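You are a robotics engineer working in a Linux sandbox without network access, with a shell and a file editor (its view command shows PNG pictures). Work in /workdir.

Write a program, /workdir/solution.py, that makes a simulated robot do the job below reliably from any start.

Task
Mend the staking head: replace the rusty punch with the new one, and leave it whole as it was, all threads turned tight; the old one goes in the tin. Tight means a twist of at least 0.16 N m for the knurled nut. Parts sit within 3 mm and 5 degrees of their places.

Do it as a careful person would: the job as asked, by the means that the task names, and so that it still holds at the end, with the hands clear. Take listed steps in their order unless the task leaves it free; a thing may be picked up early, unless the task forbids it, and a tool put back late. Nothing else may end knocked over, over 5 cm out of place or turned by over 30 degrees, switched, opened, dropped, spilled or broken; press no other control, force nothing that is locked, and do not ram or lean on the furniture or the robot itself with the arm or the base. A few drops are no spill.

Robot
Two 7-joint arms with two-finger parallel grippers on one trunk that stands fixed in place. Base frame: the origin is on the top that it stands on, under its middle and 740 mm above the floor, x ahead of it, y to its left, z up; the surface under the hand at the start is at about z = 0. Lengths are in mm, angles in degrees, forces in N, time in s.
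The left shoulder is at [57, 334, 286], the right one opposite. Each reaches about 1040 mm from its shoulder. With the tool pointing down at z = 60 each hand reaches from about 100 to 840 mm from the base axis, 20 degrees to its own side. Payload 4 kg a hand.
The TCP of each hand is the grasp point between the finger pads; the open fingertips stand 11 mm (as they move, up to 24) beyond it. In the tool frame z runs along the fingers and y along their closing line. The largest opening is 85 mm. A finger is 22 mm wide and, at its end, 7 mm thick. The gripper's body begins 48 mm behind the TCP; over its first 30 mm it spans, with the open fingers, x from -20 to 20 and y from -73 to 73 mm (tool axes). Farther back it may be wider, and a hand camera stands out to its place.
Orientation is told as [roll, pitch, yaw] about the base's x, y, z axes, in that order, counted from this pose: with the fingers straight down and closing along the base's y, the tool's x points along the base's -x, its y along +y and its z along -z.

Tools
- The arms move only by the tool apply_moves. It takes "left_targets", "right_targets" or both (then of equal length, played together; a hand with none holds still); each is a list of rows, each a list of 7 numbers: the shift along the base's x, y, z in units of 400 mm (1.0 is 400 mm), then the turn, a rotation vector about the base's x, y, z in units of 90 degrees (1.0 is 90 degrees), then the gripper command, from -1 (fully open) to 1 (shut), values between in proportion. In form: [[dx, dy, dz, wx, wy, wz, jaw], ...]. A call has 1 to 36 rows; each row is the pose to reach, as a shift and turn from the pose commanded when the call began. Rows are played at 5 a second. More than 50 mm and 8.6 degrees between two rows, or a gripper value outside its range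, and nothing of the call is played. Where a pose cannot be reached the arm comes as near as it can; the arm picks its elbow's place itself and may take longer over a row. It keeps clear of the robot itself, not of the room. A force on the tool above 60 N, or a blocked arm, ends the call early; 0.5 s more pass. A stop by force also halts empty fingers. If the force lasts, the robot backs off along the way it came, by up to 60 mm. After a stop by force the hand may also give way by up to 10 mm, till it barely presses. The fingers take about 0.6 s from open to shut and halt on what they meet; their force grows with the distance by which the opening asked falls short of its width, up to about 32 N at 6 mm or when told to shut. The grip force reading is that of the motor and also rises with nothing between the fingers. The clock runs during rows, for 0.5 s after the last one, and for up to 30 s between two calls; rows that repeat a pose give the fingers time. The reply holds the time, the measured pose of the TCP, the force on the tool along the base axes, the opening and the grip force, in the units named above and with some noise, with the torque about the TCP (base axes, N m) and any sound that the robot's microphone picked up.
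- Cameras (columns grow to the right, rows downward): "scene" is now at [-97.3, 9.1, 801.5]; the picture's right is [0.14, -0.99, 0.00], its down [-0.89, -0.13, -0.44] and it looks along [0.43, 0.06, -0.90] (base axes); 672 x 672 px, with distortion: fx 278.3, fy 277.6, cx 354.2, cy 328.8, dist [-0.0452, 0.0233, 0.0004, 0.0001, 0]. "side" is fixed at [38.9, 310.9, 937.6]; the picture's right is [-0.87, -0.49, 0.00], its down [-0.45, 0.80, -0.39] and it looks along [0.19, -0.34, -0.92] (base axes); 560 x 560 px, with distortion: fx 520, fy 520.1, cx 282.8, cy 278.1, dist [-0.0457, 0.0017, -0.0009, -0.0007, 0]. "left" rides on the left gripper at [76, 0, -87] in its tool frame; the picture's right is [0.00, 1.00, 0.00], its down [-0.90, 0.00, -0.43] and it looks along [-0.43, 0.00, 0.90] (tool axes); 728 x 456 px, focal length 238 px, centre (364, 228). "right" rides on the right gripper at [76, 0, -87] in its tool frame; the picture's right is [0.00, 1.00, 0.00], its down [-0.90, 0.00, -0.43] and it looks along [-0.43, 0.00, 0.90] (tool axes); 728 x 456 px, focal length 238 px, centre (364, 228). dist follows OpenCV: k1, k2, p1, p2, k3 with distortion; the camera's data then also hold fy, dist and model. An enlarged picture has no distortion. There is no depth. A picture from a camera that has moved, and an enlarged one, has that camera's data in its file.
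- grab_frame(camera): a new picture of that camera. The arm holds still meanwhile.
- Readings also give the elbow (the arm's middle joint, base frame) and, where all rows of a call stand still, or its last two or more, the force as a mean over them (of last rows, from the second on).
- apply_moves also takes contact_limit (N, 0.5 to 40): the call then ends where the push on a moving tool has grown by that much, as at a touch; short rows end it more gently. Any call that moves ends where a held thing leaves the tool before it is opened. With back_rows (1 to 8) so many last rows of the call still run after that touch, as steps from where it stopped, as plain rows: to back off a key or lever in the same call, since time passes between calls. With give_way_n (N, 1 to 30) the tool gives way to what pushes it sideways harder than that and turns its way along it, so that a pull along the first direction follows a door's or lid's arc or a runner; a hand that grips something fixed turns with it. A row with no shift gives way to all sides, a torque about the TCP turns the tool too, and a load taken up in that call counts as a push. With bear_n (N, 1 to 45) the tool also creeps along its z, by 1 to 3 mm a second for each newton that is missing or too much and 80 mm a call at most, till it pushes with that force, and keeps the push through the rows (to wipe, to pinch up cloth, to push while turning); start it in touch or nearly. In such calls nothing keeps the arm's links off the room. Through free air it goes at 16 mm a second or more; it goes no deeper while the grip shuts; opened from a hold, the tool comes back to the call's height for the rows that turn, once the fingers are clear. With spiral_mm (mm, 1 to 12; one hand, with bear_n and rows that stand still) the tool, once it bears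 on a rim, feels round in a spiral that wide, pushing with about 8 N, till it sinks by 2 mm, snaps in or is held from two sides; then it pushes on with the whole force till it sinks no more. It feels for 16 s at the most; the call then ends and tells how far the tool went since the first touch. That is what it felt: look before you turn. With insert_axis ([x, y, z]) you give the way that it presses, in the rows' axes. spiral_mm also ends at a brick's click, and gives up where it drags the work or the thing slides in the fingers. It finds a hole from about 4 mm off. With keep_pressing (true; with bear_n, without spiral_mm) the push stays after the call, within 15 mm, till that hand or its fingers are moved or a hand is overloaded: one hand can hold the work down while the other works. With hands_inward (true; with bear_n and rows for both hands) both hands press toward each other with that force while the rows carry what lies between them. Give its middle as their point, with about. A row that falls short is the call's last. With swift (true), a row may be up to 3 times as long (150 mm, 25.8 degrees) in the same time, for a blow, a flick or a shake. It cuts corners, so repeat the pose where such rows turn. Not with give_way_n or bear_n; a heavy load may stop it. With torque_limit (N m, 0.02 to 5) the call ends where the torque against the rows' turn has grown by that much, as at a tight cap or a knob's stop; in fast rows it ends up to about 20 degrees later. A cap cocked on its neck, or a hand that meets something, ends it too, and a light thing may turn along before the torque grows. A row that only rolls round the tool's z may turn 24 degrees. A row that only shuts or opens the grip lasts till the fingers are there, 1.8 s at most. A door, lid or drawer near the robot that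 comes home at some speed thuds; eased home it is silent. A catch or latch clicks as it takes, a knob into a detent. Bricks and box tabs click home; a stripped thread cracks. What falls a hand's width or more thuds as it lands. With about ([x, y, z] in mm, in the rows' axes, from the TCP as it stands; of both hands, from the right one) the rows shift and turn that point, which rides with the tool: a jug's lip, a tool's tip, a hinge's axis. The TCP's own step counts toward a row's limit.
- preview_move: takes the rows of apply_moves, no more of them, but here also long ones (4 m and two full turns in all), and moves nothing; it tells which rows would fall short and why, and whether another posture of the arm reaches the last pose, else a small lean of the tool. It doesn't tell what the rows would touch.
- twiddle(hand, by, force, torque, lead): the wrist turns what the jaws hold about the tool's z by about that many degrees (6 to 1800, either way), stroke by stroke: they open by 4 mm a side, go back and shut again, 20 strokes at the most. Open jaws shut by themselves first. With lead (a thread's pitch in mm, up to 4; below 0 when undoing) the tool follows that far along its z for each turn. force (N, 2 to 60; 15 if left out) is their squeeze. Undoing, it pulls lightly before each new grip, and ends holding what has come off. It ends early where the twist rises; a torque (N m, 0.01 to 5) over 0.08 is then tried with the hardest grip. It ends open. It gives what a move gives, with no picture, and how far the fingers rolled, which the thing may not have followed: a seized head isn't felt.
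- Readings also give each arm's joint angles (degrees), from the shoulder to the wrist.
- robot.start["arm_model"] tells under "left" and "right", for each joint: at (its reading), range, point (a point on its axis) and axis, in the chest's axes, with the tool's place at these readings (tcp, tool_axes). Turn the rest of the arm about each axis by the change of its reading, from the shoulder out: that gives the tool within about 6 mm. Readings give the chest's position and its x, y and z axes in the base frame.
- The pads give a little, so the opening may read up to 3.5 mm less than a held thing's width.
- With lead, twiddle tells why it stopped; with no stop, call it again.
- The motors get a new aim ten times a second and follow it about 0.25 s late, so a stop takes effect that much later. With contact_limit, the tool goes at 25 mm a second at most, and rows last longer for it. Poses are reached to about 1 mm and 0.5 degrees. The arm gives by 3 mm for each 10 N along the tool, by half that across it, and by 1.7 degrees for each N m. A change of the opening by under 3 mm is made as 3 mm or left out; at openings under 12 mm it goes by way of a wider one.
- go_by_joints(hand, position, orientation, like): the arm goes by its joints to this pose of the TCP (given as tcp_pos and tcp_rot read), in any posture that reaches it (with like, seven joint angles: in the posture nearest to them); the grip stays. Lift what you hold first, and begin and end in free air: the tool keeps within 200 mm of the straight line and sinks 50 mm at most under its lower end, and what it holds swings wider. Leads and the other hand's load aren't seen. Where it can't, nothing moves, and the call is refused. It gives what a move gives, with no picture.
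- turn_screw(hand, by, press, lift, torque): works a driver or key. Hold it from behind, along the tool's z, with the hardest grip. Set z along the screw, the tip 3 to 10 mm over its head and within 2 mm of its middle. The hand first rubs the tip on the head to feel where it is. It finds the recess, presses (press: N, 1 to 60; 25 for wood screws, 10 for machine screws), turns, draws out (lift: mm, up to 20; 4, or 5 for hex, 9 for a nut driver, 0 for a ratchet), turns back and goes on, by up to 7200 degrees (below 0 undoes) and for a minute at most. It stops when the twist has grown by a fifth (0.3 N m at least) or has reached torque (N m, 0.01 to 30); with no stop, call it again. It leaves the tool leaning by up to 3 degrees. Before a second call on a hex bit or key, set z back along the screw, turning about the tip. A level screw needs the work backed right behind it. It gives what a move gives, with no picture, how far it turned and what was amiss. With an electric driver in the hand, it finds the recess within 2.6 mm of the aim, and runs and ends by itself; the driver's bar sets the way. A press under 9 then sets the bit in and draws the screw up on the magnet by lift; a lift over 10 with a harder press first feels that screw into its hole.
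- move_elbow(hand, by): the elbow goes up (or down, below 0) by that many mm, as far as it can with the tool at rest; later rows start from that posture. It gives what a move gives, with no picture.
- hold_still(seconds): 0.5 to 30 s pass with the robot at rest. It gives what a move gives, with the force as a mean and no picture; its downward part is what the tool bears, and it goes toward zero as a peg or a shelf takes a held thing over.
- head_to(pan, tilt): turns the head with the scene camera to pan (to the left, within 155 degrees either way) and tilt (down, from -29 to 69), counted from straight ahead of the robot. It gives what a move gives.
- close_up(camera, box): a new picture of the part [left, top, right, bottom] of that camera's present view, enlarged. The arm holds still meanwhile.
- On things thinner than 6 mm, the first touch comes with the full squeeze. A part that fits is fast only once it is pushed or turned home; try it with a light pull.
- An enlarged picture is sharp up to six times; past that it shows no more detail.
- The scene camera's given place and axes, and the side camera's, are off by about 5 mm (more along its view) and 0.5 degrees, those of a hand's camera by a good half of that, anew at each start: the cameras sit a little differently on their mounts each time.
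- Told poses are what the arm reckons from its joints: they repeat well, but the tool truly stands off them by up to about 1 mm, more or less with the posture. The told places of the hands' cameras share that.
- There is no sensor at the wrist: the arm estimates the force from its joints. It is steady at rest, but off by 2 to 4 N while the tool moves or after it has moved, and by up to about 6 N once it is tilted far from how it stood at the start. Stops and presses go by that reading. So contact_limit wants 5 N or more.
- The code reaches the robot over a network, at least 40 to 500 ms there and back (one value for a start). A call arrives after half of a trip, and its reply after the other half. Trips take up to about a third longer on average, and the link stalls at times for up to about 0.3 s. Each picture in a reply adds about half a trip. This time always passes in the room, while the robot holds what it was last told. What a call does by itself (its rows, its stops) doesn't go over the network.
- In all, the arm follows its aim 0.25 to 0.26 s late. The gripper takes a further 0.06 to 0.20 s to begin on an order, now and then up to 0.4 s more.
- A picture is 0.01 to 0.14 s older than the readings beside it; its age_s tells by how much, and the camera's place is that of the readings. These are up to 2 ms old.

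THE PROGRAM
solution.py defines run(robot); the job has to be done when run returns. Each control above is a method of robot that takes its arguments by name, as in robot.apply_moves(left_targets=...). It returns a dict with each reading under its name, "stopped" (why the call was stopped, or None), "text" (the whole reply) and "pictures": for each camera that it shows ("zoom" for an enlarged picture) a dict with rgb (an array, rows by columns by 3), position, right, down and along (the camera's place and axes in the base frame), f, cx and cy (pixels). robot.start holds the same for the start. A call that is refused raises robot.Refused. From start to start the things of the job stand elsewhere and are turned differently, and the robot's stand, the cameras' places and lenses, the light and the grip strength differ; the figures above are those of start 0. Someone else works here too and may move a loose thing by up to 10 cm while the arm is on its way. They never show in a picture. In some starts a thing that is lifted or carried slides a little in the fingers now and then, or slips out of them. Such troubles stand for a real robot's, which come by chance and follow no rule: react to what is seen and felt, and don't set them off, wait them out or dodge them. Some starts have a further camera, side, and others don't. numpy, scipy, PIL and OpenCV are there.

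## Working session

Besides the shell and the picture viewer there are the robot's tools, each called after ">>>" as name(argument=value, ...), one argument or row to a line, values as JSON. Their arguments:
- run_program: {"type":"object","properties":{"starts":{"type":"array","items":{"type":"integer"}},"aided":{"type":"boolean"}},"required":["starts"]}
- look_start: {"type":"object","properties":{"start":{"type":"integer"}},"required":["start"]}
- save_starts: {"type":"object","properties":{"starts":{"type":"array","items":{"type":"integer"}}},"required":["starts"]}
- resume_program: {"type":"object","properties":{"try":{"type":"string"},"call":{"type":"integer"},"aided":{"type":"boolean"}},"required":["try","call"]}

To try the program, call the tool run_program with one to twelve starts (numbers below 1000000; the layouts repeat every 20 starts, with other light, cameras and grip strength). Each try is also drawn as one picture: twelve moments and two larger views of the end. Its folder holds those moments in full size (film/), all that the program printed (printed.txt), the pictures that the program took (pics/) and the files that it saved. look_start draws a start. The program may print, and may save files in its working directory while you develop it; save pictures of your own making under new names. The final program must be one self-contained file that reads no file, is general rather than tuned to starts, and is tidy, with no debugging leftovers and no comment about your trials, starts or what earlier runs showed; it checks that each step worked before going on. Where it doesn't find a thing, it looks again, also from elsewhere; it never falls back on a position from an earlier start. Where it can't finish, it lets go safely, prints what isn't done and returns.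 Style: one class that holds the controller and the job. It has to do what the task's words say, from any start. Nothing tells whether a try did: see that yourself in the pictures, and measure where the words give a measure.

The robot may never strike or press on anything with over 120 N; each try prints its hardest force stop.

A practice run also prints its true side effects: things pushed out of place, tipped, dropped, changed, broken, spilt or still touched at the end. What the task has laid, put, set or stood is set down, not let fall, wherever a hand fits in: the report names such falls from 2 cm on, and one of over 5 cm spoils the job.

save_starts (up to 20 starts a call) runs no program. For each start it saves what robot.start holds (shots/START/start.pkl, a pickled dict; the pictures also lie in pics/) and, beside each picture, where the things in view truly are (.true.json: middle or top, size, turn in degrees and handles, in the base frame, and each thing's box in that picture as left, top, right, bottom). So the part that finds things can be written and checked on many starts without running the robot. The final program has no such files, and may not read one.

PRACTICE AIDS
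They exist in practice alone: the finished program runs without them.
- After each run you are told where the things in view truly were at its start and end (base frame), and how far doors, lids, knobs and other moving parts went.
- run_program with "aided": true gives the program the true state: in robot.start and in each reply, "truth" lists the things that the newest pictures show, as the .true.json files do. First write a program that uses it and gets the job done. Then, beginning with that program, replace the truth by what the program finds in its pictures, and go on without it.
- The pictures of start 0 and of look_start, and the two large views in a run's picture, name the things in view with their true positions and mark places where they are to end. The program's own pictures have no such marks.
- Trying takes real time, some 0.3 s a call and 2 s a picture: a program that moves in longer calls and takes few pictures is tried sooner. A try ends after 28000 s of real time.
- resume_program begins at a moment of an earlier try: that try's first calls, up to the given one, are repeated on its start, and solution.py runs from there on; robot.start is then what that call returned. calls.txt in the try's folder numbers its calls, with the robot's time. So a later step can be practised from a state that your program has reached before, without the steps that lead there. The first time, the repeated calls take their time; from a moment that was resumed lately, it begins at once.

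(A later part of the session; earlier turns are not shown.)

View /tmp/m.png

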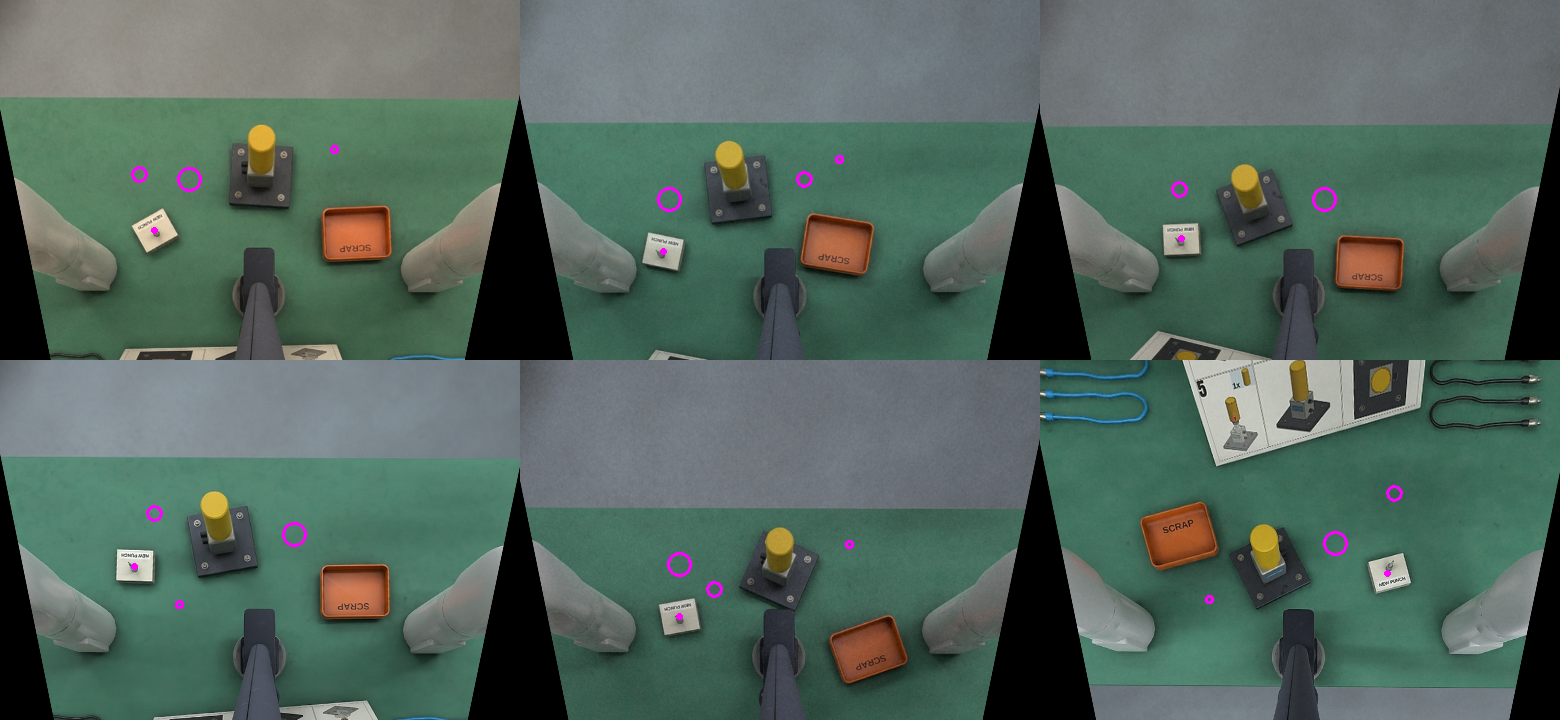

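```bash
cd /workdir; ls; ls dev; wc -l dev/core.py; sed -n 1,330p dev/core.py
```

```text
dev
pics
runs
shots
solution.py
start0
base.py
core.py
core_020.py
core_024.py
core_027.py
drops.py
ds.py
e1.py
e10.py
e2.py
e3.py
e4.py
e5.py
e6.py
e7.py
e8.py
e9.py
ed.py
f_cap.py
f_drop.py
f_mast.py
f_move.py
f_post.py
fs.py
fs2.py
fs3.py
fs4.py
fv.py
harness.py
hh.py
hs.py
hv.py
idd.py
idt.py
lg.sh
lv.py
mk.sh
mont.py
ov.py
qs.py
r.py
refit.py
st.py
t1.py
t10.py
t11.py
t12.py
t13.py
t14.py
t2.py
t3.py
t4.py
t5.py
t6.py
t7.py
t8.py
t9.py
vis.py
1465 dev/core.py
"""Mend the staking head: swap its rusty punch for the new one and put it together again.

The head camera gives the layout of the bench. The hand cameras place each part by fitting the
edges of its profile to an enlarged picture. Lengths are in mm, angles in degrees, forces in N.

A pose is (middle of a part's base, 3 x 3 axes whose z runs up the part).
A stance is [x, y, z, yaw, pitch] of a tool; a pitch above 0 raises its camera.
"""
from functools import lru_cache
from itertools import product
from types import SimpleNamespace as Record

import cv2
import numpy as np
from scipy.spatial.transform import Rotation

UP = np.array([0.0, 0.0, 1.0])
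LEVEL = np.eye(3)

# The hand, in its tool frame.
TOOL_DOWN = np.diag([-1.0, 1.0, -1.0])
WIDE_OPEN = 85.0
WRIST = 310.0
PAD = Record(half=10.95, length=37.45, rubber=1.62, thick=6.7, corner=4.9)
CAMERA_AT = np.array([76.4, 0.0, -86.9])
CAMERA_AXES = np.array([[0, 1, 0], [-0.9026, 0, -0.4305], [-0.4305, 0, 0.9026]])
PITCH_RANGE = (-36, 66)
ROOMY, SNUG = 19.0, 8.0
CLEAR_HEIGHT = 165.0
PARK_AT = (380.0, 470.0, 380.0)
PARK_JOINTS = (-23.0, 5.0, 0.0, 88.0, 0.0, 88.0, 0.0)

# Profiles of the round things: (height, radius, whether that ring is a sharp edge).
# The glint is what shows of a lying steel punch, whose flanks mirror the bench.
SHAPES = {name: Record(outer=np.array(outer, float), bore=np.array(bore, float)) for name, outer, bore in (
    ('cap', [(0, 22.55, 1), (82, 22.55, 1), (84, 20.5, 1)], [(0, 20, 1), (80, 20, 0)]),
    ('nut', [(0, 14.4, 1), (8, 14.5, 0), (8, 15, 0), (33, 15, 0), (33, 14.5, 0), (35, 14.5, 1), (36, 13.5, 1)],
     [(0, 11.3, 1), (1.3, 10, 1), (33, 10, 0), (33, 3.85, 0), (36, 3.85, 1)]),
    ('collar', [(0, 7.2, 1), (0.7, 7.9, 1), (10.3, 7.9, 1), (11, 7.2, 1)],
     [(0, 3.5, 1), (1, 2.85, 1), (10, 2.85, 1), (11, 3.5, 1)]),
    ('punch', [(0, 4.7, 1), (0.4, 5, 1), (24, 5, 1), (24, 2.45, 1), (37, 2.5, 0), (39.5, 1.1, 0), (47, 1.1, 1),
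               (48, 0.4, 0)], [(0, 0, 0)]),
    ('glint', [(0, 4.7, 0), (0.4, 4, 1), (24, 4, 1), (24, 2, 0), (37, 2, 0), (39.5, 0.9, 0), (47, 0.9, 1), (48, 0.4, 0)],
     [(0, 0, 0)]),
    ('holder', [(66, 18.85, 1), (73, 18.85, 1), (75, 17.4, 1), (75, 6, 0), (82, 6, 0), (82, 9.75, 1),
                (102.8, 9.75, 1), (104, 8.75, 1)], [(94, 5.2, 0), (102.5, 5.2, 1), (104, 6.1, 1)]))}

# seat: height of the base on the head; rest: the same before it is screwed down; push: force that seats it;
# grip, side_grip: how far the pads stay from the base of the standing and of the lying part;
# slopes: how steeply it may come to lean on an edge when it falls.
CAP, NUT, COLLAR, OLD, NEW = 'guard cap', 'knurled nut', 'brass collar', 'rusty punch', 'new punch'
PARTS = {
    CAP: Record(shape='cap', colour='yellow', length=84, radius=22.5, seat=66, rest=66, push=20,
                grip=42, side_grip=30, slopes=(0.2, 0.6, 1.2, 3)),
    NUT: Record(shape='nut', colour='dark', length=36, radius=15, seat=98, rest=102, push=7,
                grip=2, side_grip=3, slopes=(0.5, 1, 2)),
    COLLAR: Record(shape='collar', colour='brass', length=11, radius=7.9, seat=118, rest=118, push=7,
                   grip=1.6, side_grip=-2, slopes=()),
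    OLD: Record(shape='punch', colour='orange', length=48, radius=5, seat=94, rest=94, push=8,
                grip=13, side_grip=5, slopes=(0.36, 0.8))}
PARTS[NEW] = Record(**{**vars(PARTS[OLD]), 'colour': 'grey'})
PLATE_TOP, BODY_TOP, HOLDER_TOP = 14.0, 66.0, 104.0
BLOCK_TOP, BLOCK_FLOOR, TIN_TOP, TIN_FLOOR = 16.0, 6.0, 25.0, 4.0
SEAT_PLAY = 2.6
THREAD_LEAD, NUT_TORQUE, STROKE = 1.5, 0.3, 100.0

# Ranges of hue, saturation and brightness; the brightness is relative to that of the bench.
COLOURS = {'bench': ((58, 45, 0.3), (96, 255, 9)), 'yellow': ((18, 115, 0.4), (31, 255, 9)),
           'brass': ((14, 90, 0.25), (36, 255, 9)), 'orange': ((3, 95, 0.3), (15, 255, 9)),
           'white': ((0, 0, 1.25), (180, 75, 9)), 'grey': ((0, 0, 0.6), (180, 60, 9)),
           'dark': ((0, 0, 0), (180, 255, 0.55)), 'slate': ((0, 0, 0.1), (180, 110, 1.15))}

# The map of the bench: the x and y of each cell.
CELL = 2.0
MAP = np.stack(np.meshgrid(np.arange(-120, 600, CELL), np.arange(-520, 520, CELL), indexing='ij'), -1)

EDGE_BINS = 12
FIT_OK, FIT_SURE = 0.5, 0.68
ATTEMPTS = 5


class Mender:
    """The controller and the job. A step that fails raises RuntimeError and is begun anew."""

    def __init__(self, robot):
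        self.robot = robot
        self.readings = robot.start
        self.lenses = robot.start['pictures']
        chest = np.array(robot.start['chest position'], float)
        self.shoulders = {hand: chest + [*robot.start['arm_model'][hand]['point'][0][:2], 0]
                          for hand in ('left', 'right')}
        self.hand = 'right'
        self.parked = set()
        self.openings = dict.fromkeys(self.shoulders, WIDE_OPEN)
        self.mounts = {}
        self.held = None
        self.stack = [OLD, COLLAR, NUT, CAP]
        self.places = {}
        self.misses = []
        self.stuck = None
        self.pan = 0
        self.head = self.head_yaw = self.tin = self.block = None
        self.first_view = self.free = self.inside = self.leaflet = None
        self.scene_error = np.zeros(2)

    # ------------------------------------------------------------------ the job

    def run(self):
        steps = [('find the head, the tin and the new punch', self.find_layout, ())]
        steps += [(f'take off the {part}', self.take_off, (part,)) for part in (CAP, NUT, COLLAR)]
        steps += [(f'put the {OLD} in the tin', self.scrap, ())]
        steps += [(f'fit the {part}', self.put_on, (part,)) for part in (NEW, COLLAR, NUT, CAP)]
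        steps += [('take the hands away', self.park_both, ())]
        for index, (title, step, arguments) in enumerate(steps):
            if not self.attempt(title, step, arguments):
                print('Not done:', '; '.join(entry[0] for entry in steps[index:]))
                self.attempt('take the hands away', self.park_both, ())
                return
        print('The staking head is mended.')

    def attempt(self, title, step, arguments):
        for count in range(ATTEMPTS):
            try:
                if count and self.first_view:
                    self.survey()
                step(*arguments)
                self.stuck = None
                return True
            except RuntimeError as trouble:
                print(f'Trying to {title}: {trouble}.')
                self.let_go()
        return False

    def let_go(self):
        """Leave the hand empty and above everything."""
        try:
            if self.held:
                self.set_down(self.held.part)
        except RuntimeError as trouble:
            print(f'Setting down: {trouble}.')
        try:
            if self.held:
                self.lower(self.stance() * [1, 1, 0, 1, 1], 6)
                self.release()
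            self.rise()
        except RuntimeError as trouble:
            print(f'Letting go: {trouble}.')
            self.held = None

    def take_off(self, part):
        self.pick(part)
        self.set_down(part)

    def scrap(self):
        """Lay the old punch in the tin, as flat as the hand can lean there."""
        if self.in_tin(self.locate(OLD)):
            return
        self.pick(OLD)
        for _ in range(4):
            aim = self.tin.at
            self.go_best([(self.rate(stance, OLD), stance, 0) for stance in self.stances_over(aim, TIN_FLOOR, 0)], 90)
            self.find_tin_from_hand()
            if np.linalg.norm(self.tin.at - aim) < 15:
                break
        else:
            raise RuntimeError('the tin does not stay under the hand')
        options = []
        for pitch in (self.resting_pitch(self.held.pose)[0], 50, 60, -30):
            for stance in self.stances_over(self.tin.at, TIN_FLOOR, pitch):
                pose = self.held_pose(stance)
                options.append((self.rate(stance, OLD) + 100 * abs(pose[1][2, 2]) + 300 * self.stands(pose), stance, 0))
        self.put_down(self.tin.at, TIN_FLOOR, *self.go_best(options, 35)[3:])
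        self.look_from_above(np.r_[self.tin.at, TIN_TOP])
        self.find_tin_from_hand()
        if not self.in_tin(self.locate(OLD)):
            raise RuntimeError('the punch is not in the tin')

    def put_on(self, part):
        for _ in range(5):
            self.pick(part)
            if self.fits_in(self.held):
                break
            self.set_down(part)
        else:
            raise RuntimeError('it cannot be gripped upright')
        self.insert(part)
        if part == NUT:
            self.tighten()
        self.look_from_above(self.head + UP * 120, on_head=True)
        pose = self.see_on_head(part)
        if pose is None or pose[0][2] - self.head[2] > PARTS[part].seat + SEAT_PLAY:
            self.forget(part)
            raise RuntimeError('it does not sit in its place')

    # ------------------------------------------------------------------ handling parts

    def pick(self, part):
        """Grip a part wherever it is and lift it clear."""
        for _ in range(6):
            seen = self.close_in(part)
            if seen is not None:
                break
        else:
            raise RuntimeError(f'the fingers do not get round the {part}')
        grasp, on_head = self.grasp(part, seen, self.tool()), part in self.stack
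        if on_head and part == NUT:
            self.unscrew(seen[0][2])
        else:
            self.fingers(0)
        if abs(self.width() - grasp.width + 0.7) > 2.8:
            self.misses.append(self.stance())
            if not on_head:
                self.forget(part)
            raise RuntimeError(f'the fingers closed to {self.width():.1f} mm, not on the {part}')
        self.forget(part)
        self.held, self.misses = grasp, []
        now = self.stance()
        lift = max(self.stack_top() + 8 - self.lowest(now), 15) if on_head else 15
        if self.move([self.raised(now, lift)], step=4, contact_limit=25):
            self.release()
            raise RuntimeError(f'the {part} does not come free')

    def close_in(self, part):
        """Bring open fingers round a part; return its pose, or None if that has to be tried again."""
        pose = self.locate(part)
        lift = self.prism_of(part, pose).top - self.bottom(part, pose) + 48 - PARTS[part].grip * self.stands(pose)
        hover = self.go_with_best_hand(self.grips(part, pose), lift, self.tin.at if part == OLD else self.head,
                                       CLEAR_HEIGHT - self.bottom(part, pose))
        if hover is None:
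            self.make_room(part, pose)
            return None
        seen = self.see_on_head(part, 16) if part in self.stack else self.see_loose(part, pose, 22)
        planned = self.raised(hover, -lift)
        if seen is None:
            self.misses.append(planned)
            self.forget(part)
            return None
        self.places[part] = seen
        turn = 0 if self.stands(pose) else self.wrap(self.bearing(seen[1][:, 2]) - self.bearing(pose[1][:, 2]))
        offset = Rotation.from_euler('z', turn, degrees=True).apply(planned[:3] - self.middle(part, pose))
        grip = np.r_[self.middle(part, seen) + offset, planned[3] + turn, planned[4]]
        before, after = (self.clearance(stance, part, self.openings[self.hand]) for stance in (planned, grip))
        if seen[1][:, 2] @ pose[1][:, 2] < 0.8 or (part not in self.stack and after < min(before, 3) - 2):
            return None
        self.move([np.r_[grip[:2], hover[2], grip[3:]]])
        if self.lower(grip, 8, slack=1.5 if part in self.stack else 3.5):
            return seen if part in self.stack else self.see_loose(part, seen, 8) or seen
        self.rise()
        self.misses.append(grip)
        return None

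    def make_room(self, part, pose):
        """Take a bigger part away from beside one that no grip reaches."""
        here = self.middle(part, pose)[:2]
        gaps = {other: self.distance(self.prism_of(other, place), here) for other, place in self.places.items()
                if place is not None and other not in self.stack and PARTS[other].radius > PARTS[part].radius}
        if min(gaps.values(), default=np.inf) > 90:
            if part not in self.stack:
                self.misses.append(np.r_[self.middle(part, pose), 0, 0])
                self.forget(part)
            raise RuntimeError(f'neither hand gets to the {part}')
        self.take_off(min(gaps, key=gaps.get))

    def grips(self, part, pose):
        """The ways to take a part, across or by its ends, straight or leaning, as (cost, stance, opening)."""
        yaws, pitches = range(0, 360, 15), (0, 20, 32, -20, -33)
        if part in self.stack:
            pitches = (0,) if part == NUT else (0, 20, 32)
        elif not self.stands(pose) or self.leans(pose):
            yaws = self.bearing(pose[1][:, 2]) + np.arange(0, 360, 180 if part == CAP or self.leans(pose) else 90)
            pitches = (0, 20, 40, 60, -15, -30)
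        elif pose[1][2, 2] < 0:
            pitches = (0, 20, 60, -30)
        return [self.fit_grip(part, pose, self.grip_stance(part, pose, yaw, pitch)) for yaw, pitch in product(yaws, pitches)]

    def fit_grip(self, part, pose, stance):
        """Price a grip; where it is tight, narrow the jaws or take the part nearer to the edge of the pads."""
        grasp = self.grasp(part, pose, (stance[:3], self.frame(stance)))
        turns = self.resting_pitch(grasp.pose)[1]
        regrips = 0 if part == OLD else turns + 0.3 * (not self.fits_in(grasp))
        missed = sum(int(abs(self.wrap(2 * (miss[3] - stance[3]))) < 70) + (np.abs(self.wrap(miss - stance)[3:]).max() < 12)
                     for miss in self.misses if np.linalg.norm(miss[:3] - stance[:3]) < 20)
        loose = part not in self.stack
        asides = (0, 6, -6) if loose and (turns or self.stands(pose)) else (0,)
        ups = (0, 8.5) if loose and part in (CAP, NUT) else (0,)
        best = (np.inf, stance, WIDE_OPEN)
        for aside, up, slack in product(asides, ups, (ROOMY, SNUG)):
            cost = 200 * regrips + 150 * missed + 6 * abs(aside) + 5 * up + 3 * (ROOMY - slack)
            if cost < best[0]:
                shifted = stance + [*aside * self.heading(stance[3]) + UP * up, 0, 0]
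                option = (cost + self.crowding(shifted, part, grasp.width + slack), shifted, grasp.width + slack)
                best = min(best, option, key=lambda entry: entry[0])
        return best

    def set_down(self, part):
        """Put the held part on a free spot, as near to upright as the grip allows."""
        pitch, turns = self.resting_pitch(self.held.pose)
        options = []
        for price, spot in self.spots():
            for stance in self.stances_over(spot, 0, pitch):
                cost = price + self.rate(stance, part)
                if turns == 1:
                    cost += self.cost_to_stand_up(part, self.held_pose(stance))
                options.append((cost, stance, 0))
        hover = self.go_best(options, 25)
        self.put_down(self.middle(part, self.held_pose(hover))[:2], 0, hover[3])

    def cost_to_stand_up(self, part, pose):
        stances = [self.grip_stance(part, pose, self.bearing(pose[1][:, 2]) + turn, pitch)
                   for turn, pitch in ((0, 60), (180, -30))]
        return min(self.crowding(stance, part, 2 * PARTS[part].radius + ROOMY) + self.effort(hand, stance)
                   for hand in self.shoulders for stance in stances)

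    def put_down(self, spot, ground, yaw, pitch=None):
        """Lower the held part till it touches, let it go and see how it stays."""
        part = self.held.part
        self.check_hold()
        goal = self.stances_over(spot, ground, self.resting_pitch(self.held.pose)[0] if pitch is None else pitch, [yaw])[0]
        self.move([self.raised(goal, 20)])
        self.lower(self.raised(goal, -8), 6, slack=13)
        if self.stance()[2] > goal[2] + 6:
            self.rise()
            self.free[np.linalg.norm(MAP - spot, axis=2) < 40] = 0
            raise RuntimeError(f'something is under the {part}')
        pose = self.settled(part, self.held_pose(self.stance()), ground)
        self.release()
        self.move([self.raised(self.stance(), self.prism_of(part, pose).top + 50 - self.lowest(self.stance()))])
        self.places[part] = self.see_loose(part, pose, 16)

    def insert(self, part):
```

```bash
cd /workdir; sed -n 330,720p dev/core.py
```

```text
    def insert(self, part):
        """Line the held part up with the head, push it home and let it go."""
        spec = PARTS[part]
        for attempt in range(3):
            pitch = self.resting_pitch(self.held.pose)[0]
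            options = [(self.rate(stance, part, on_head=True), stance, 0)
                       for stance in self.stances_over(self.head[:2], spec.rest, pitch)]
            aim = self.go_best(options, self.stack_top() + 22 - spec.rest, back=32)
            self.check_hold()
            if not self.find_axis(self.view_of_head(), 8):
                raise RuntimeError('the head is not seen from the hand')
            pitch, turns = self.resting_pitch(self.held.pose)
            if turns:
                raise RuntimeError(f'the {part} has turned in the fingers')
            home = self.stances_over(self.head[:2], self.head[2] + spec.rest, pitch, [aim[3]])[0]
            above = self.raised(home, self.stack_top() + 6 - spec.rest)
            self.move([np.r_[home[:2], aim[2], home[3:]], above], step=10)
            if self.check_hold():
                continue
            self.lower(self.raised(home, -8), spec.push, slack=10.5)
            if self.stance()[2] > home[2] + 4.5 and attempt:
                self.stay(bear_n=spec.push, spiral_mm=4, insert_axis=[0, 0, -1])
            if self.stance()[2] < home[2] + 4.5:
                self.release()
                self.stack.append(part)
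                self.places[part] = (self.head + UP * spec.seat, LEVEL)
                return
            self.move([np.r_[self.stance()[:2], aim[2], home[3:]]], step=4)
        raise RuntimeError(f'the {part} does not go in')

    def unscrew(self, height):
        """Undo the nut that sits at a height and end holding it; the last turns go with a light pull."""
        spec, yaw = PARTS[NUT], self.stance()[3]
        if height - self.head[2] < spec.rest - 2:
            reply = self.call('twiddle', hand=self.hand, by=-720, force=30, torque=0.5, lead=-THREAD_LEAD)
            if self.width() < 2 * spec.radius + 2:
                self.openings[self.hand] = 0
                return
            if reply['stopped']:
                raise RuntimeError(f'the nut does not turn ({reply["stopped"]})')
        grip = self.grip_stance(NUT, (self.head + UP * spec.rest, LEVEL), yaw - STROKE / 2, 0)
        stalls = 0
        for _ in range(14):
            self.fingers(2 * spec.radius + 14)
            self.move([self.stance() + [0, 0, 0, self.turn_toward(grip) / 2, 0], grip])
            self.fingers(0)
            stalls += self.move([self.stance() + [0, 0, 1.5, STROKE, 0]], torque_limit=0.42)
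            if not self.move([self.raised(self.stance(), 8)], step=0.6, contact_limit=6):
                return
            if stalls == 3:
                break
        raise RuntimeError('the nut does not come off')

    def tighten(self):
        """Screw the nut down till the twist rises, and rises again at once in a new grip."""
        spec = PARTS[NUT]
        self.move([self.grip_stance(NUT, (self.head + UP * spec.rest, LEVEL), self.stance()[3], 0)], step=5)
        for _ in range(6):
            reply = self.call('twiddle', hand=self.hand, by=1800, force=20, torque=NUT_TORQUE, lead=THREAD_LEAD)
            if reply['stopped'] and 'rose to the torque' not in reply['stopped']:
                break
            if reply['stopped'] and float(reply['fingers rolled']) < 45:
                self.fingers(2 * spec.radius + ROOMY)
                return
        self.fingers(2 * spec.radius + ROOMY)
        raise RuntimeError(f'the nut is not tight ({reply["stopped"] or "it keeps turning"})')

    def release(self):
        width, self.held = self.held.width, None
        self.fingers(width + ROOMY)

    def forget(self, part):
        """A part is no longer where it was known to be."""
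        self.places[part] = None
        if part in self.stack:
            self.stack.remove(part)

    def locate(self, part):
        if part in self.stack:
            return self.places.get(part) or (self.head + UP * PARTS[part].seat, LEVEL)
        if self.places.get(part) is None:
            self.places[part] = self.search(part)
        return self.places[part]

    def in_tin(self, pose):
        return self.distance(self.tin, self.middle(OLD, pose)[:2]) < -5 and pose[0][2] < TIN_TOP + 30

    # ------------------------------------------------------------------ geometry of grips

    @staticmethod
    def frame(stance):
        return Rotation.from_euler('yz', [stance[4], stance[3]], degrees=True).as_matrix() @ TOOL_DOWN

    @staticmethod
    def raised(stance, by):
        return stance + [0, 0, by, 0, 0]

    @staticmethod
    def wrap(angle):
        return (angle + 180) % 360 - 180

    @staticmethod
    def heading(yaw):
        return np.array([np.cos(np.radians(yaw)), np.sin(np.radians(yaw)), 0])

    @staticmethod
    def bearing(direction):
        return np.degrees(np.arctan2(direction[1], direction[0]))

    @staticmethod
    def stands(pose):
        return abs(pose[1][2, 2]) > 0.7

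    @staticmethod
    def leans(pose):
        return 0.14 < abs(pose[1][2, 2]) < 0.97

    @staticmethod
    def axes_along(axis):
        z = axis / np.linalg.norm(axis)
        x = np.cross(LEVEL[np.abs(z).argmin()], z)
        x /= np.linalg.norm(x)
        return np.column_stack([x, np.cross(z, x), z])

    @staticmethod
    def turned(pose, pivot, axis, angles):
        return [(pivot + turn @ (pose[0] - pivot), turn @ pose[1])
                for turn in Rotation.from_rotvec(np.outer(angles, axis), degrees=True).as_matrix()]

    @staticmethod
    def tip(width):
        """How far the fingertips stand beyond the TCP: they swing on 57.5 mm links."""
        return -33.3 + np.sqrt(57.5 ** 2 - (width / 2 - 5.6) ** 2)

    @staticmethod
    def middle(part, pose):
        return pose[0] + pose[1][:, 2] * PARTS[part].length / 2

    @staticmethod
    def resting_pitch(in_tool):
        """The pitch to set a held part down with, and how many quarter turns that leaves it from upright."""
        axis = in_tool[1][:, 2]
        if abs(axis[1]) > 0.7:
            return 0, 1
        upright = np.degrees(np.arctan2(axis[0], -axis[2]))
        for quarters in (0, 1, -1, 2):
            pitch = Mender.wrap(upright + 90 * quarters)
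            if PITCH_RANGE[0] <= pitch <= PITCH_RANGE[1]:
                return pitch, abs(quarters)

    def pad_reach(self, axes, width, direction):
        """How far the pads stand out from the TCP in a direction."""
        along = direction @ axes
        return ((PAD.half - PAD.corner) * abs(along[0]) + (self.tip(width) - PAD.corner) * along[2] + PAD.corner)

    def grasp(self, part, pose, tool):
        """How a part sits in a tool once the jaws have centred and squared it."""
        spec, axis = PARTS[part], pose[1][:, 2] @ tool[1]
        by_ends = abs(axis[1]) > 0.7
        axes = self.axes_along(axis * ([0, 1, 0] if by_ends else [1, 0, 1]))
        middle = (self.middle(part, pose) - tool[0]) @ tool[1] * [1, 0, 1]
        return Record(part=part, pose=(middle - axes[:, 2] * spec.length / 2, axes),
                      width=spec.length if by_ends else 2 * spec.radius)

    def fits_in(self, grasp):
        """Whether a part can go on the head as it is held."""
        pitch, turns = self.resting_pitch(grasp.pose)
        return turns == 0 and -15 < pitch < 40

    def grip_stance(self, part, pose, yaw, pitch):
        spec, axis, middle = PARTS[part], pose[1][:, 2], self.middle(part, pose)
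        axes = self.frame([0, 0, 0, yaw, pitch])
        by_ends = abs(axis @ axes[:, 1]) > 0.7
        width = spec.length if by_ends else 2 * spec.radius
        if self.stands(pose) or by_ends:
            corner = np.clip(-pitch / 30, -1, 1) * (PAD.half - PAD.corner)
            at = np.r_[(middle - axes @ [corner, 0, self.tip(width) - PAD.corner])[:2], middle[2]]
        else:
            at = pose[0] + axis * (spec.side_grip + self.pad_reach(axes, width, -axis))
        low = spec.grip - spec.length / 2 if self.stands(pose) else max(1.5 - spec.radius, -12)
        return np.r_[at + UP * (low + self.pad_reach(axes, width, -UP)), yaw, pitch]

    def held_pose(self, stance):
        axes = self.frame(stance)
        return stance[:3] + axes @ self.held.pose[0], axes @ self.held.pose[1]

    def bottom(self, part, pose):
        spec, rise = PARTS[part], pose[1][2, 2]
        return pose[0][2] + min(rise, 0) * spec.length - spec.radius * np.sqrt(max(1 - rise ** 2, 0))

    def settled(self, part, pose, ground):
        """The pose in which a part comes to rest when it is let go just above the ground."""
        spec, standing = PARTS[part], self.stands(pose) and not self.leans(pose)
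        axes = self.axes_along(pose[1][:, 2] * ([0, 0, 1] if standing else [1, 1, 0]))
        middle = np.r_[self.middle(part, pose)[:2], ground + (spec.length / 2 if standing else spec.radius)]
        return middle - axes[:, 2] * spec.length / 2, axes

    def lowest(self, stance):
        """The height of the lowest point of the hand and of what it holds."""
        low = stance[2] - self.pad_reach(self.frame(stance), self.held.width if self.held else 20, -UP)
        return min(low, self.bottom(self.held.part, self.held_pose(stance))) if self.held else low

    def stances_over(self, spot, ground, pitch, yaws=range(0, 360, 20)):
        """Stances in which the held part rests on the ground with its middle over a spot."""
        stances = []
        for yaw in yaws:
            stance = np.array([0, 0, 0, yaw, pitch], float)
            middle = self.middle(self.held.part, self.held_pose(stance))
            stances.append(stance + [*(spot - middle[:2]), ground - self.lowest(stance), 0, 0])
        return stances

    # ------------------------------------------------------------------ room to work

    @staticmethod
    def prism(at, top, half=(0, 0), radius=0, yaw=0):
        c, s = np.cos(np.radians(yaw)), np.sin(np.radians(yaw))
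        return Record(at=np.array(at[:2], float), top=top, half=np.array(half, float), radius=radius,
                      axes=np.array([[c, -s], [s, c]]))

    @staticmethod
    def distance(prism, xy):
        """Signed distance from the footprint of a prism."""
        q = np.abs((xy - prism.at) @ prism.axes) - prism.half
        return np.linalg.norm(q.clip(0), axis=-1) + q.max(-1).clip(None, 0) - prism.radius

    @staticmethod
    def on_map(layer, xy):
        index = np.clip(np.round((xy - MAP[0, 0]) / CELL).astype(int), 0, np.array(layer.shape) - 1)
        return layer[index[..., 0], index[..., 1]]

    def prism_of(self, part, pose):
        spec, axis, middle = PARTS[part], pose[1][:, 2], self.middle(part, pose)
        if self.stands(pose):
            return self.prism(middle, middle[2] + spec.length / 2, radius=spec.radius)
        return self.prism(middle, middle[2] + spec.radius, (spec.length / 2, spec.radius), yaw=self.bearing(axis))

    def stack_top(self):
        return max([HOLDER_TOP] + [PARTS[part].seat + PARTS[part].length for part in self.stack])

    def platforms(self):
        """Flat tops that a part can lie on, besides the bench."""
        floor = Record(**{**vars(self.tin), 'top': TIN_FLOOR})
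        return [self.prism(self.head, PLATE_TOP, (60, 60), yaw=self.head_yaw), self.block, floor]

    def head_fittings(self):
        """The body of the head and the screws in its plate."""
        screws = [self.head + 61 * self.heading(self.head_yaw + turn) for turn in range(45, 360, 90)]
        return [self.prism(self.head, BODY_TOP, (26, 26), yaw=self.head_yaw)] + [
            self.prism(at, PLATE_TOP + 3, radius=7) for at in screws]

    def obstacles(self, but=None, on_head=False):
        ahead = self.heading(self.pan)
        mast = [self.prism((0, 0), 115, radius=50), self.prism(35 * ahead, 115, (40, 28), yaw=self.pan),
                self.prism(-65 * ahead, 900, radius=55)]
        prisms = self.platforms() + self.head_fittings() + mast + [self.tin]
        prisms += [self.prism(shoulder, 420, radius=55) for shoulder in self.shoulders.values()]
        if not on_head:
            prisms += [self.prism(self.head, 75, radius=19), self.prism(self.head, self.stack_top(), radius=max(
                [10] + [PARTS[part].radius for part in self.stack]))]
        return prisms + [self.prism_of(part, pose) for part, pose in self.places.items()
                         if pose is not None and part != but and part not in self.stack]

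    @staticmethod
    @lru_cache
    def hand_points(opening):
        """Points on the fingers, the links, the camera and the wrist, in the tool frame."""
        z, y = Mender.tip(opening), opening / 2
        boxes = (((-11, y, z - 36), (11, y + 7, z - 1)), ((-7, y + 13, z - 36), (7, y + 13, z - 7)),
                 ((-15, y, z - 36), (15, y + 24, z - 36)), ((-20, 5, z - 50), (20, 58 + 0.2 * opening, z - 50)),
                 ((-20, 5, -80), (20, 58 + 0.2 * opening, -80)), ((60, 6, -120), (100, 18, -76)),
                 ((40, 6, -115), (80, 46, -115)))
        points = [np.stack(np.meshgrid(*[np.linspace(a, b, int(np.ceil((b - a) / 11)) + 1) for a, b in zip(*box)]),
                           -1).reshape(-1, 3) for box in boxes]
        backs = [*range(75, 150, 9), *range(150, 350, 25)]
        points += [[44 * Mender.heading(yaw) - UP * back for yaw in range(0, 181, 15) for back in backs]]
        points = np.vstack(points)
        return np.vstack([points, points * [1, -1, 1]])

    def gap(self, points, prisms, at):
        """The least distance of points from the prisms and the leaflet; the tin is hollow for work at a place in it."""
        gaps = [np.maximum(self.on_map(self.leaflet, points[:, :2]) - 4, points[:, 2] - 275).min()]
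        for prism in prisms:
            flat = self.distance(prism, points[:, :2])
            if prism is self.tin and self.distance(prism, at[:2]) < 0:
                flat = np.abs(flat - 9) - 12
            gaps.append(np.maximum(flat, points[:, 2] - prism.top).min())
        return min(gaps)

    def clearance(self, stance, part, opening, on_head=False):
        floor = self.lowest(stance)
        prisms = [prism for prism in self.obstacles(part, on_head or part in self.stack) if prism.top > floor + 0.3]
        return self.gap(stance[:3] + self.hand_points(opening) @ self.frame(stance).T, prisms, stance)

    def strain(self, hand, stance):
        """How far the wrist is outside the comfortable range from its shoulder and from the mast."""
        wrist = stance[:3] - WRIST * self.frame(stance)[:, 2]
        span = np.linalg.norm(wrist - self.shoulders[hand])
        return max(300 - span, span - 600, 0) + 200 * (span < 250 or span > 715) + max(120 - np.hypot(*wrist[:2]), 0)

    def easy_yaw(self, hand, at):
        """The yaw that leaves the last joint in the middle of its range."""
        return self.bearing(self.shoulders[hand][:2] - at[:2])

    def crowding(self, stance, part, opening, on_head=False):
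        """The cost of a stance by how near the hand comes to other things."""
        gap = self.clearance(stance, part, opening, on_head)
        return 2 * max(30 - gap, 0) + 10 * max(6 - gap, 0) + 80 * max(1 - gap, 0) if gap > -3 else np.inf

    def effort(self, hand, stance):
        """The cost of a stance by how far it leans, twists and strains an arm."""
        twist = abs(self.wrap(stance[3] - self.easy_yaw(hand, stance)))
        return max(0.7 * stance[4], -1.6 * stance[4]) + 0.1 * twist + max(twist - 130, 0) + 0.6 * self.strain(hand, stance)

    def rate(self, stance, part=None, on_head=False):
        """The whole cost of a stance for the working hand, with room to let go."""
        opening = self.held.width + ROOMY if self.held else WIDE_OPEN
        return self.crowding(stance, part, opening, on_head) + self.effort(self.hand, stance)

    def spots(self):
        """Free places on the bench, well off its edges, near the head and in reach, each with its cost."""
        xy = MAP[::5, ::5].reshape(-1, 2)
        room = np.min([self.on_map(self.free, xy)] + [self.distance(prism, xy) for prism in self.obstacles()], 0)
        span = np.linalg.norm(xy - self.shoulders[self.hand][:2], axis=1)
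        way = np.linalg.norm(xy - self.head[:2], axis=1)
        wants = ((2, 65 - room), (0.3, 100 - room), (0.5, 150 - self.on_map(self.inside, xy)), (0.1, way), (0.5, way - 300),
                 (0.5, 300 - span), (0.5, span - 600), (0.5, 120 - xy[:, 0]), (0.4, 210 - np.linalg.norm(xy, axis=1)))
        cost = sum(weight * lack.clip(0) for weight, lack in wants)
        cost[(room < 28) | (xy[:, 0] < 50)] = np.inf
        spots = []
        while len(spots) < 8 and np.isfinite(cost.min()):
            spots.append((cost.min(), xy[cost.argmin()]))
            cost[np.linalg.norm(xy - spots[-1][1], axis=1) < 40] = np.inf
        return spots

    # ------------------------------------------------------------------ motion

    def call(self, name, **arguments):
        try:
            reply = getattr(self.robot, name)(**arguments)
        except self.robot.Refused as refusal:
            raise RuntimeError(f'{name} was refused: {refusal}') from refusal
        if 'left_tcp_pos' in reply:
            self.readings = reply
        if self.held and ('left the tool' in (reply['stopped'] or '') or self.width() < 1.5):
            part, self.held = self.held.part, None
            self.call('hold_still', seconds=2)
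            raise RuntimeError(f'the {part} left the fingers')
        return reply

    def width(self):
        return self.readings[f'{self.hand}_grip_width']

    def stance(self):
        _, pitch, yaw = self.readings[f'{self.hand}_tcp_rot']
        return np.array([*self.readings[f'{self.hand}_tcp_pos'], yaw, pitch], float)

    def tool(self):
        turn = Rotation.from_euler('xyz', self.readings[f'{self.hand}_tcp_rot'], degrees=True)
        return self.stance()[:3], turn.as_matrix() @ TOOL_DOWN

    def between(self, goals, step, turn):
        """Stances from the present one through the goals, each yaw reached by the shorter way."""
        path = [self.stance()]
        for goal in goals:
            change = goal - path[-1]
            change[3] = self.wrap(change[3])
            count = int(max(np.linalg.norm(change[:3]) / step, np.linalg.norm(change[3:]) / turn)) + 1
            path += list(path[-1] + np.outer(np.arange(1, count + 1) / count, change))
        return path[1:]

    def rows(self, path):
        origin, axes = self.tool()
        jaw = 1 - 2 * self.openings[self.hand] / WIDE_OPEN
        return {f'{self.hand}_targets': [
            np.r_[(stance[:3] - origin) / 400,
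                  Rotation.from_matrix(self.frame(stance) @ axes.T).as_rotvec(degrees=True) / 90, jaw].tolist()
            for stance in path]}

    def move(self, goals, step=40, **options):
        """Go through the goals; tell whether a touch ended the move."""
        self.parked.discard(self.hand)
        path = self.between(goals, step, 7.5)
        while path:
            count = 36 if np.ptp([stance[3] for stance in path[:36]]) < 160 else 22
            rows, path = path[:count], path[count:]
            stopped = self.call('apply_moves', **self.rows(rows), **options)['stopped']
            if stopped and options:
                return True
            if stopped or np.linalg.norm(self.stance()[:3] - rows[-1][:3]) > 12:
                raise RuntimeError(f'the {self.hand} arm stopped short ({stopped or "out of reach"})')
        return False
```

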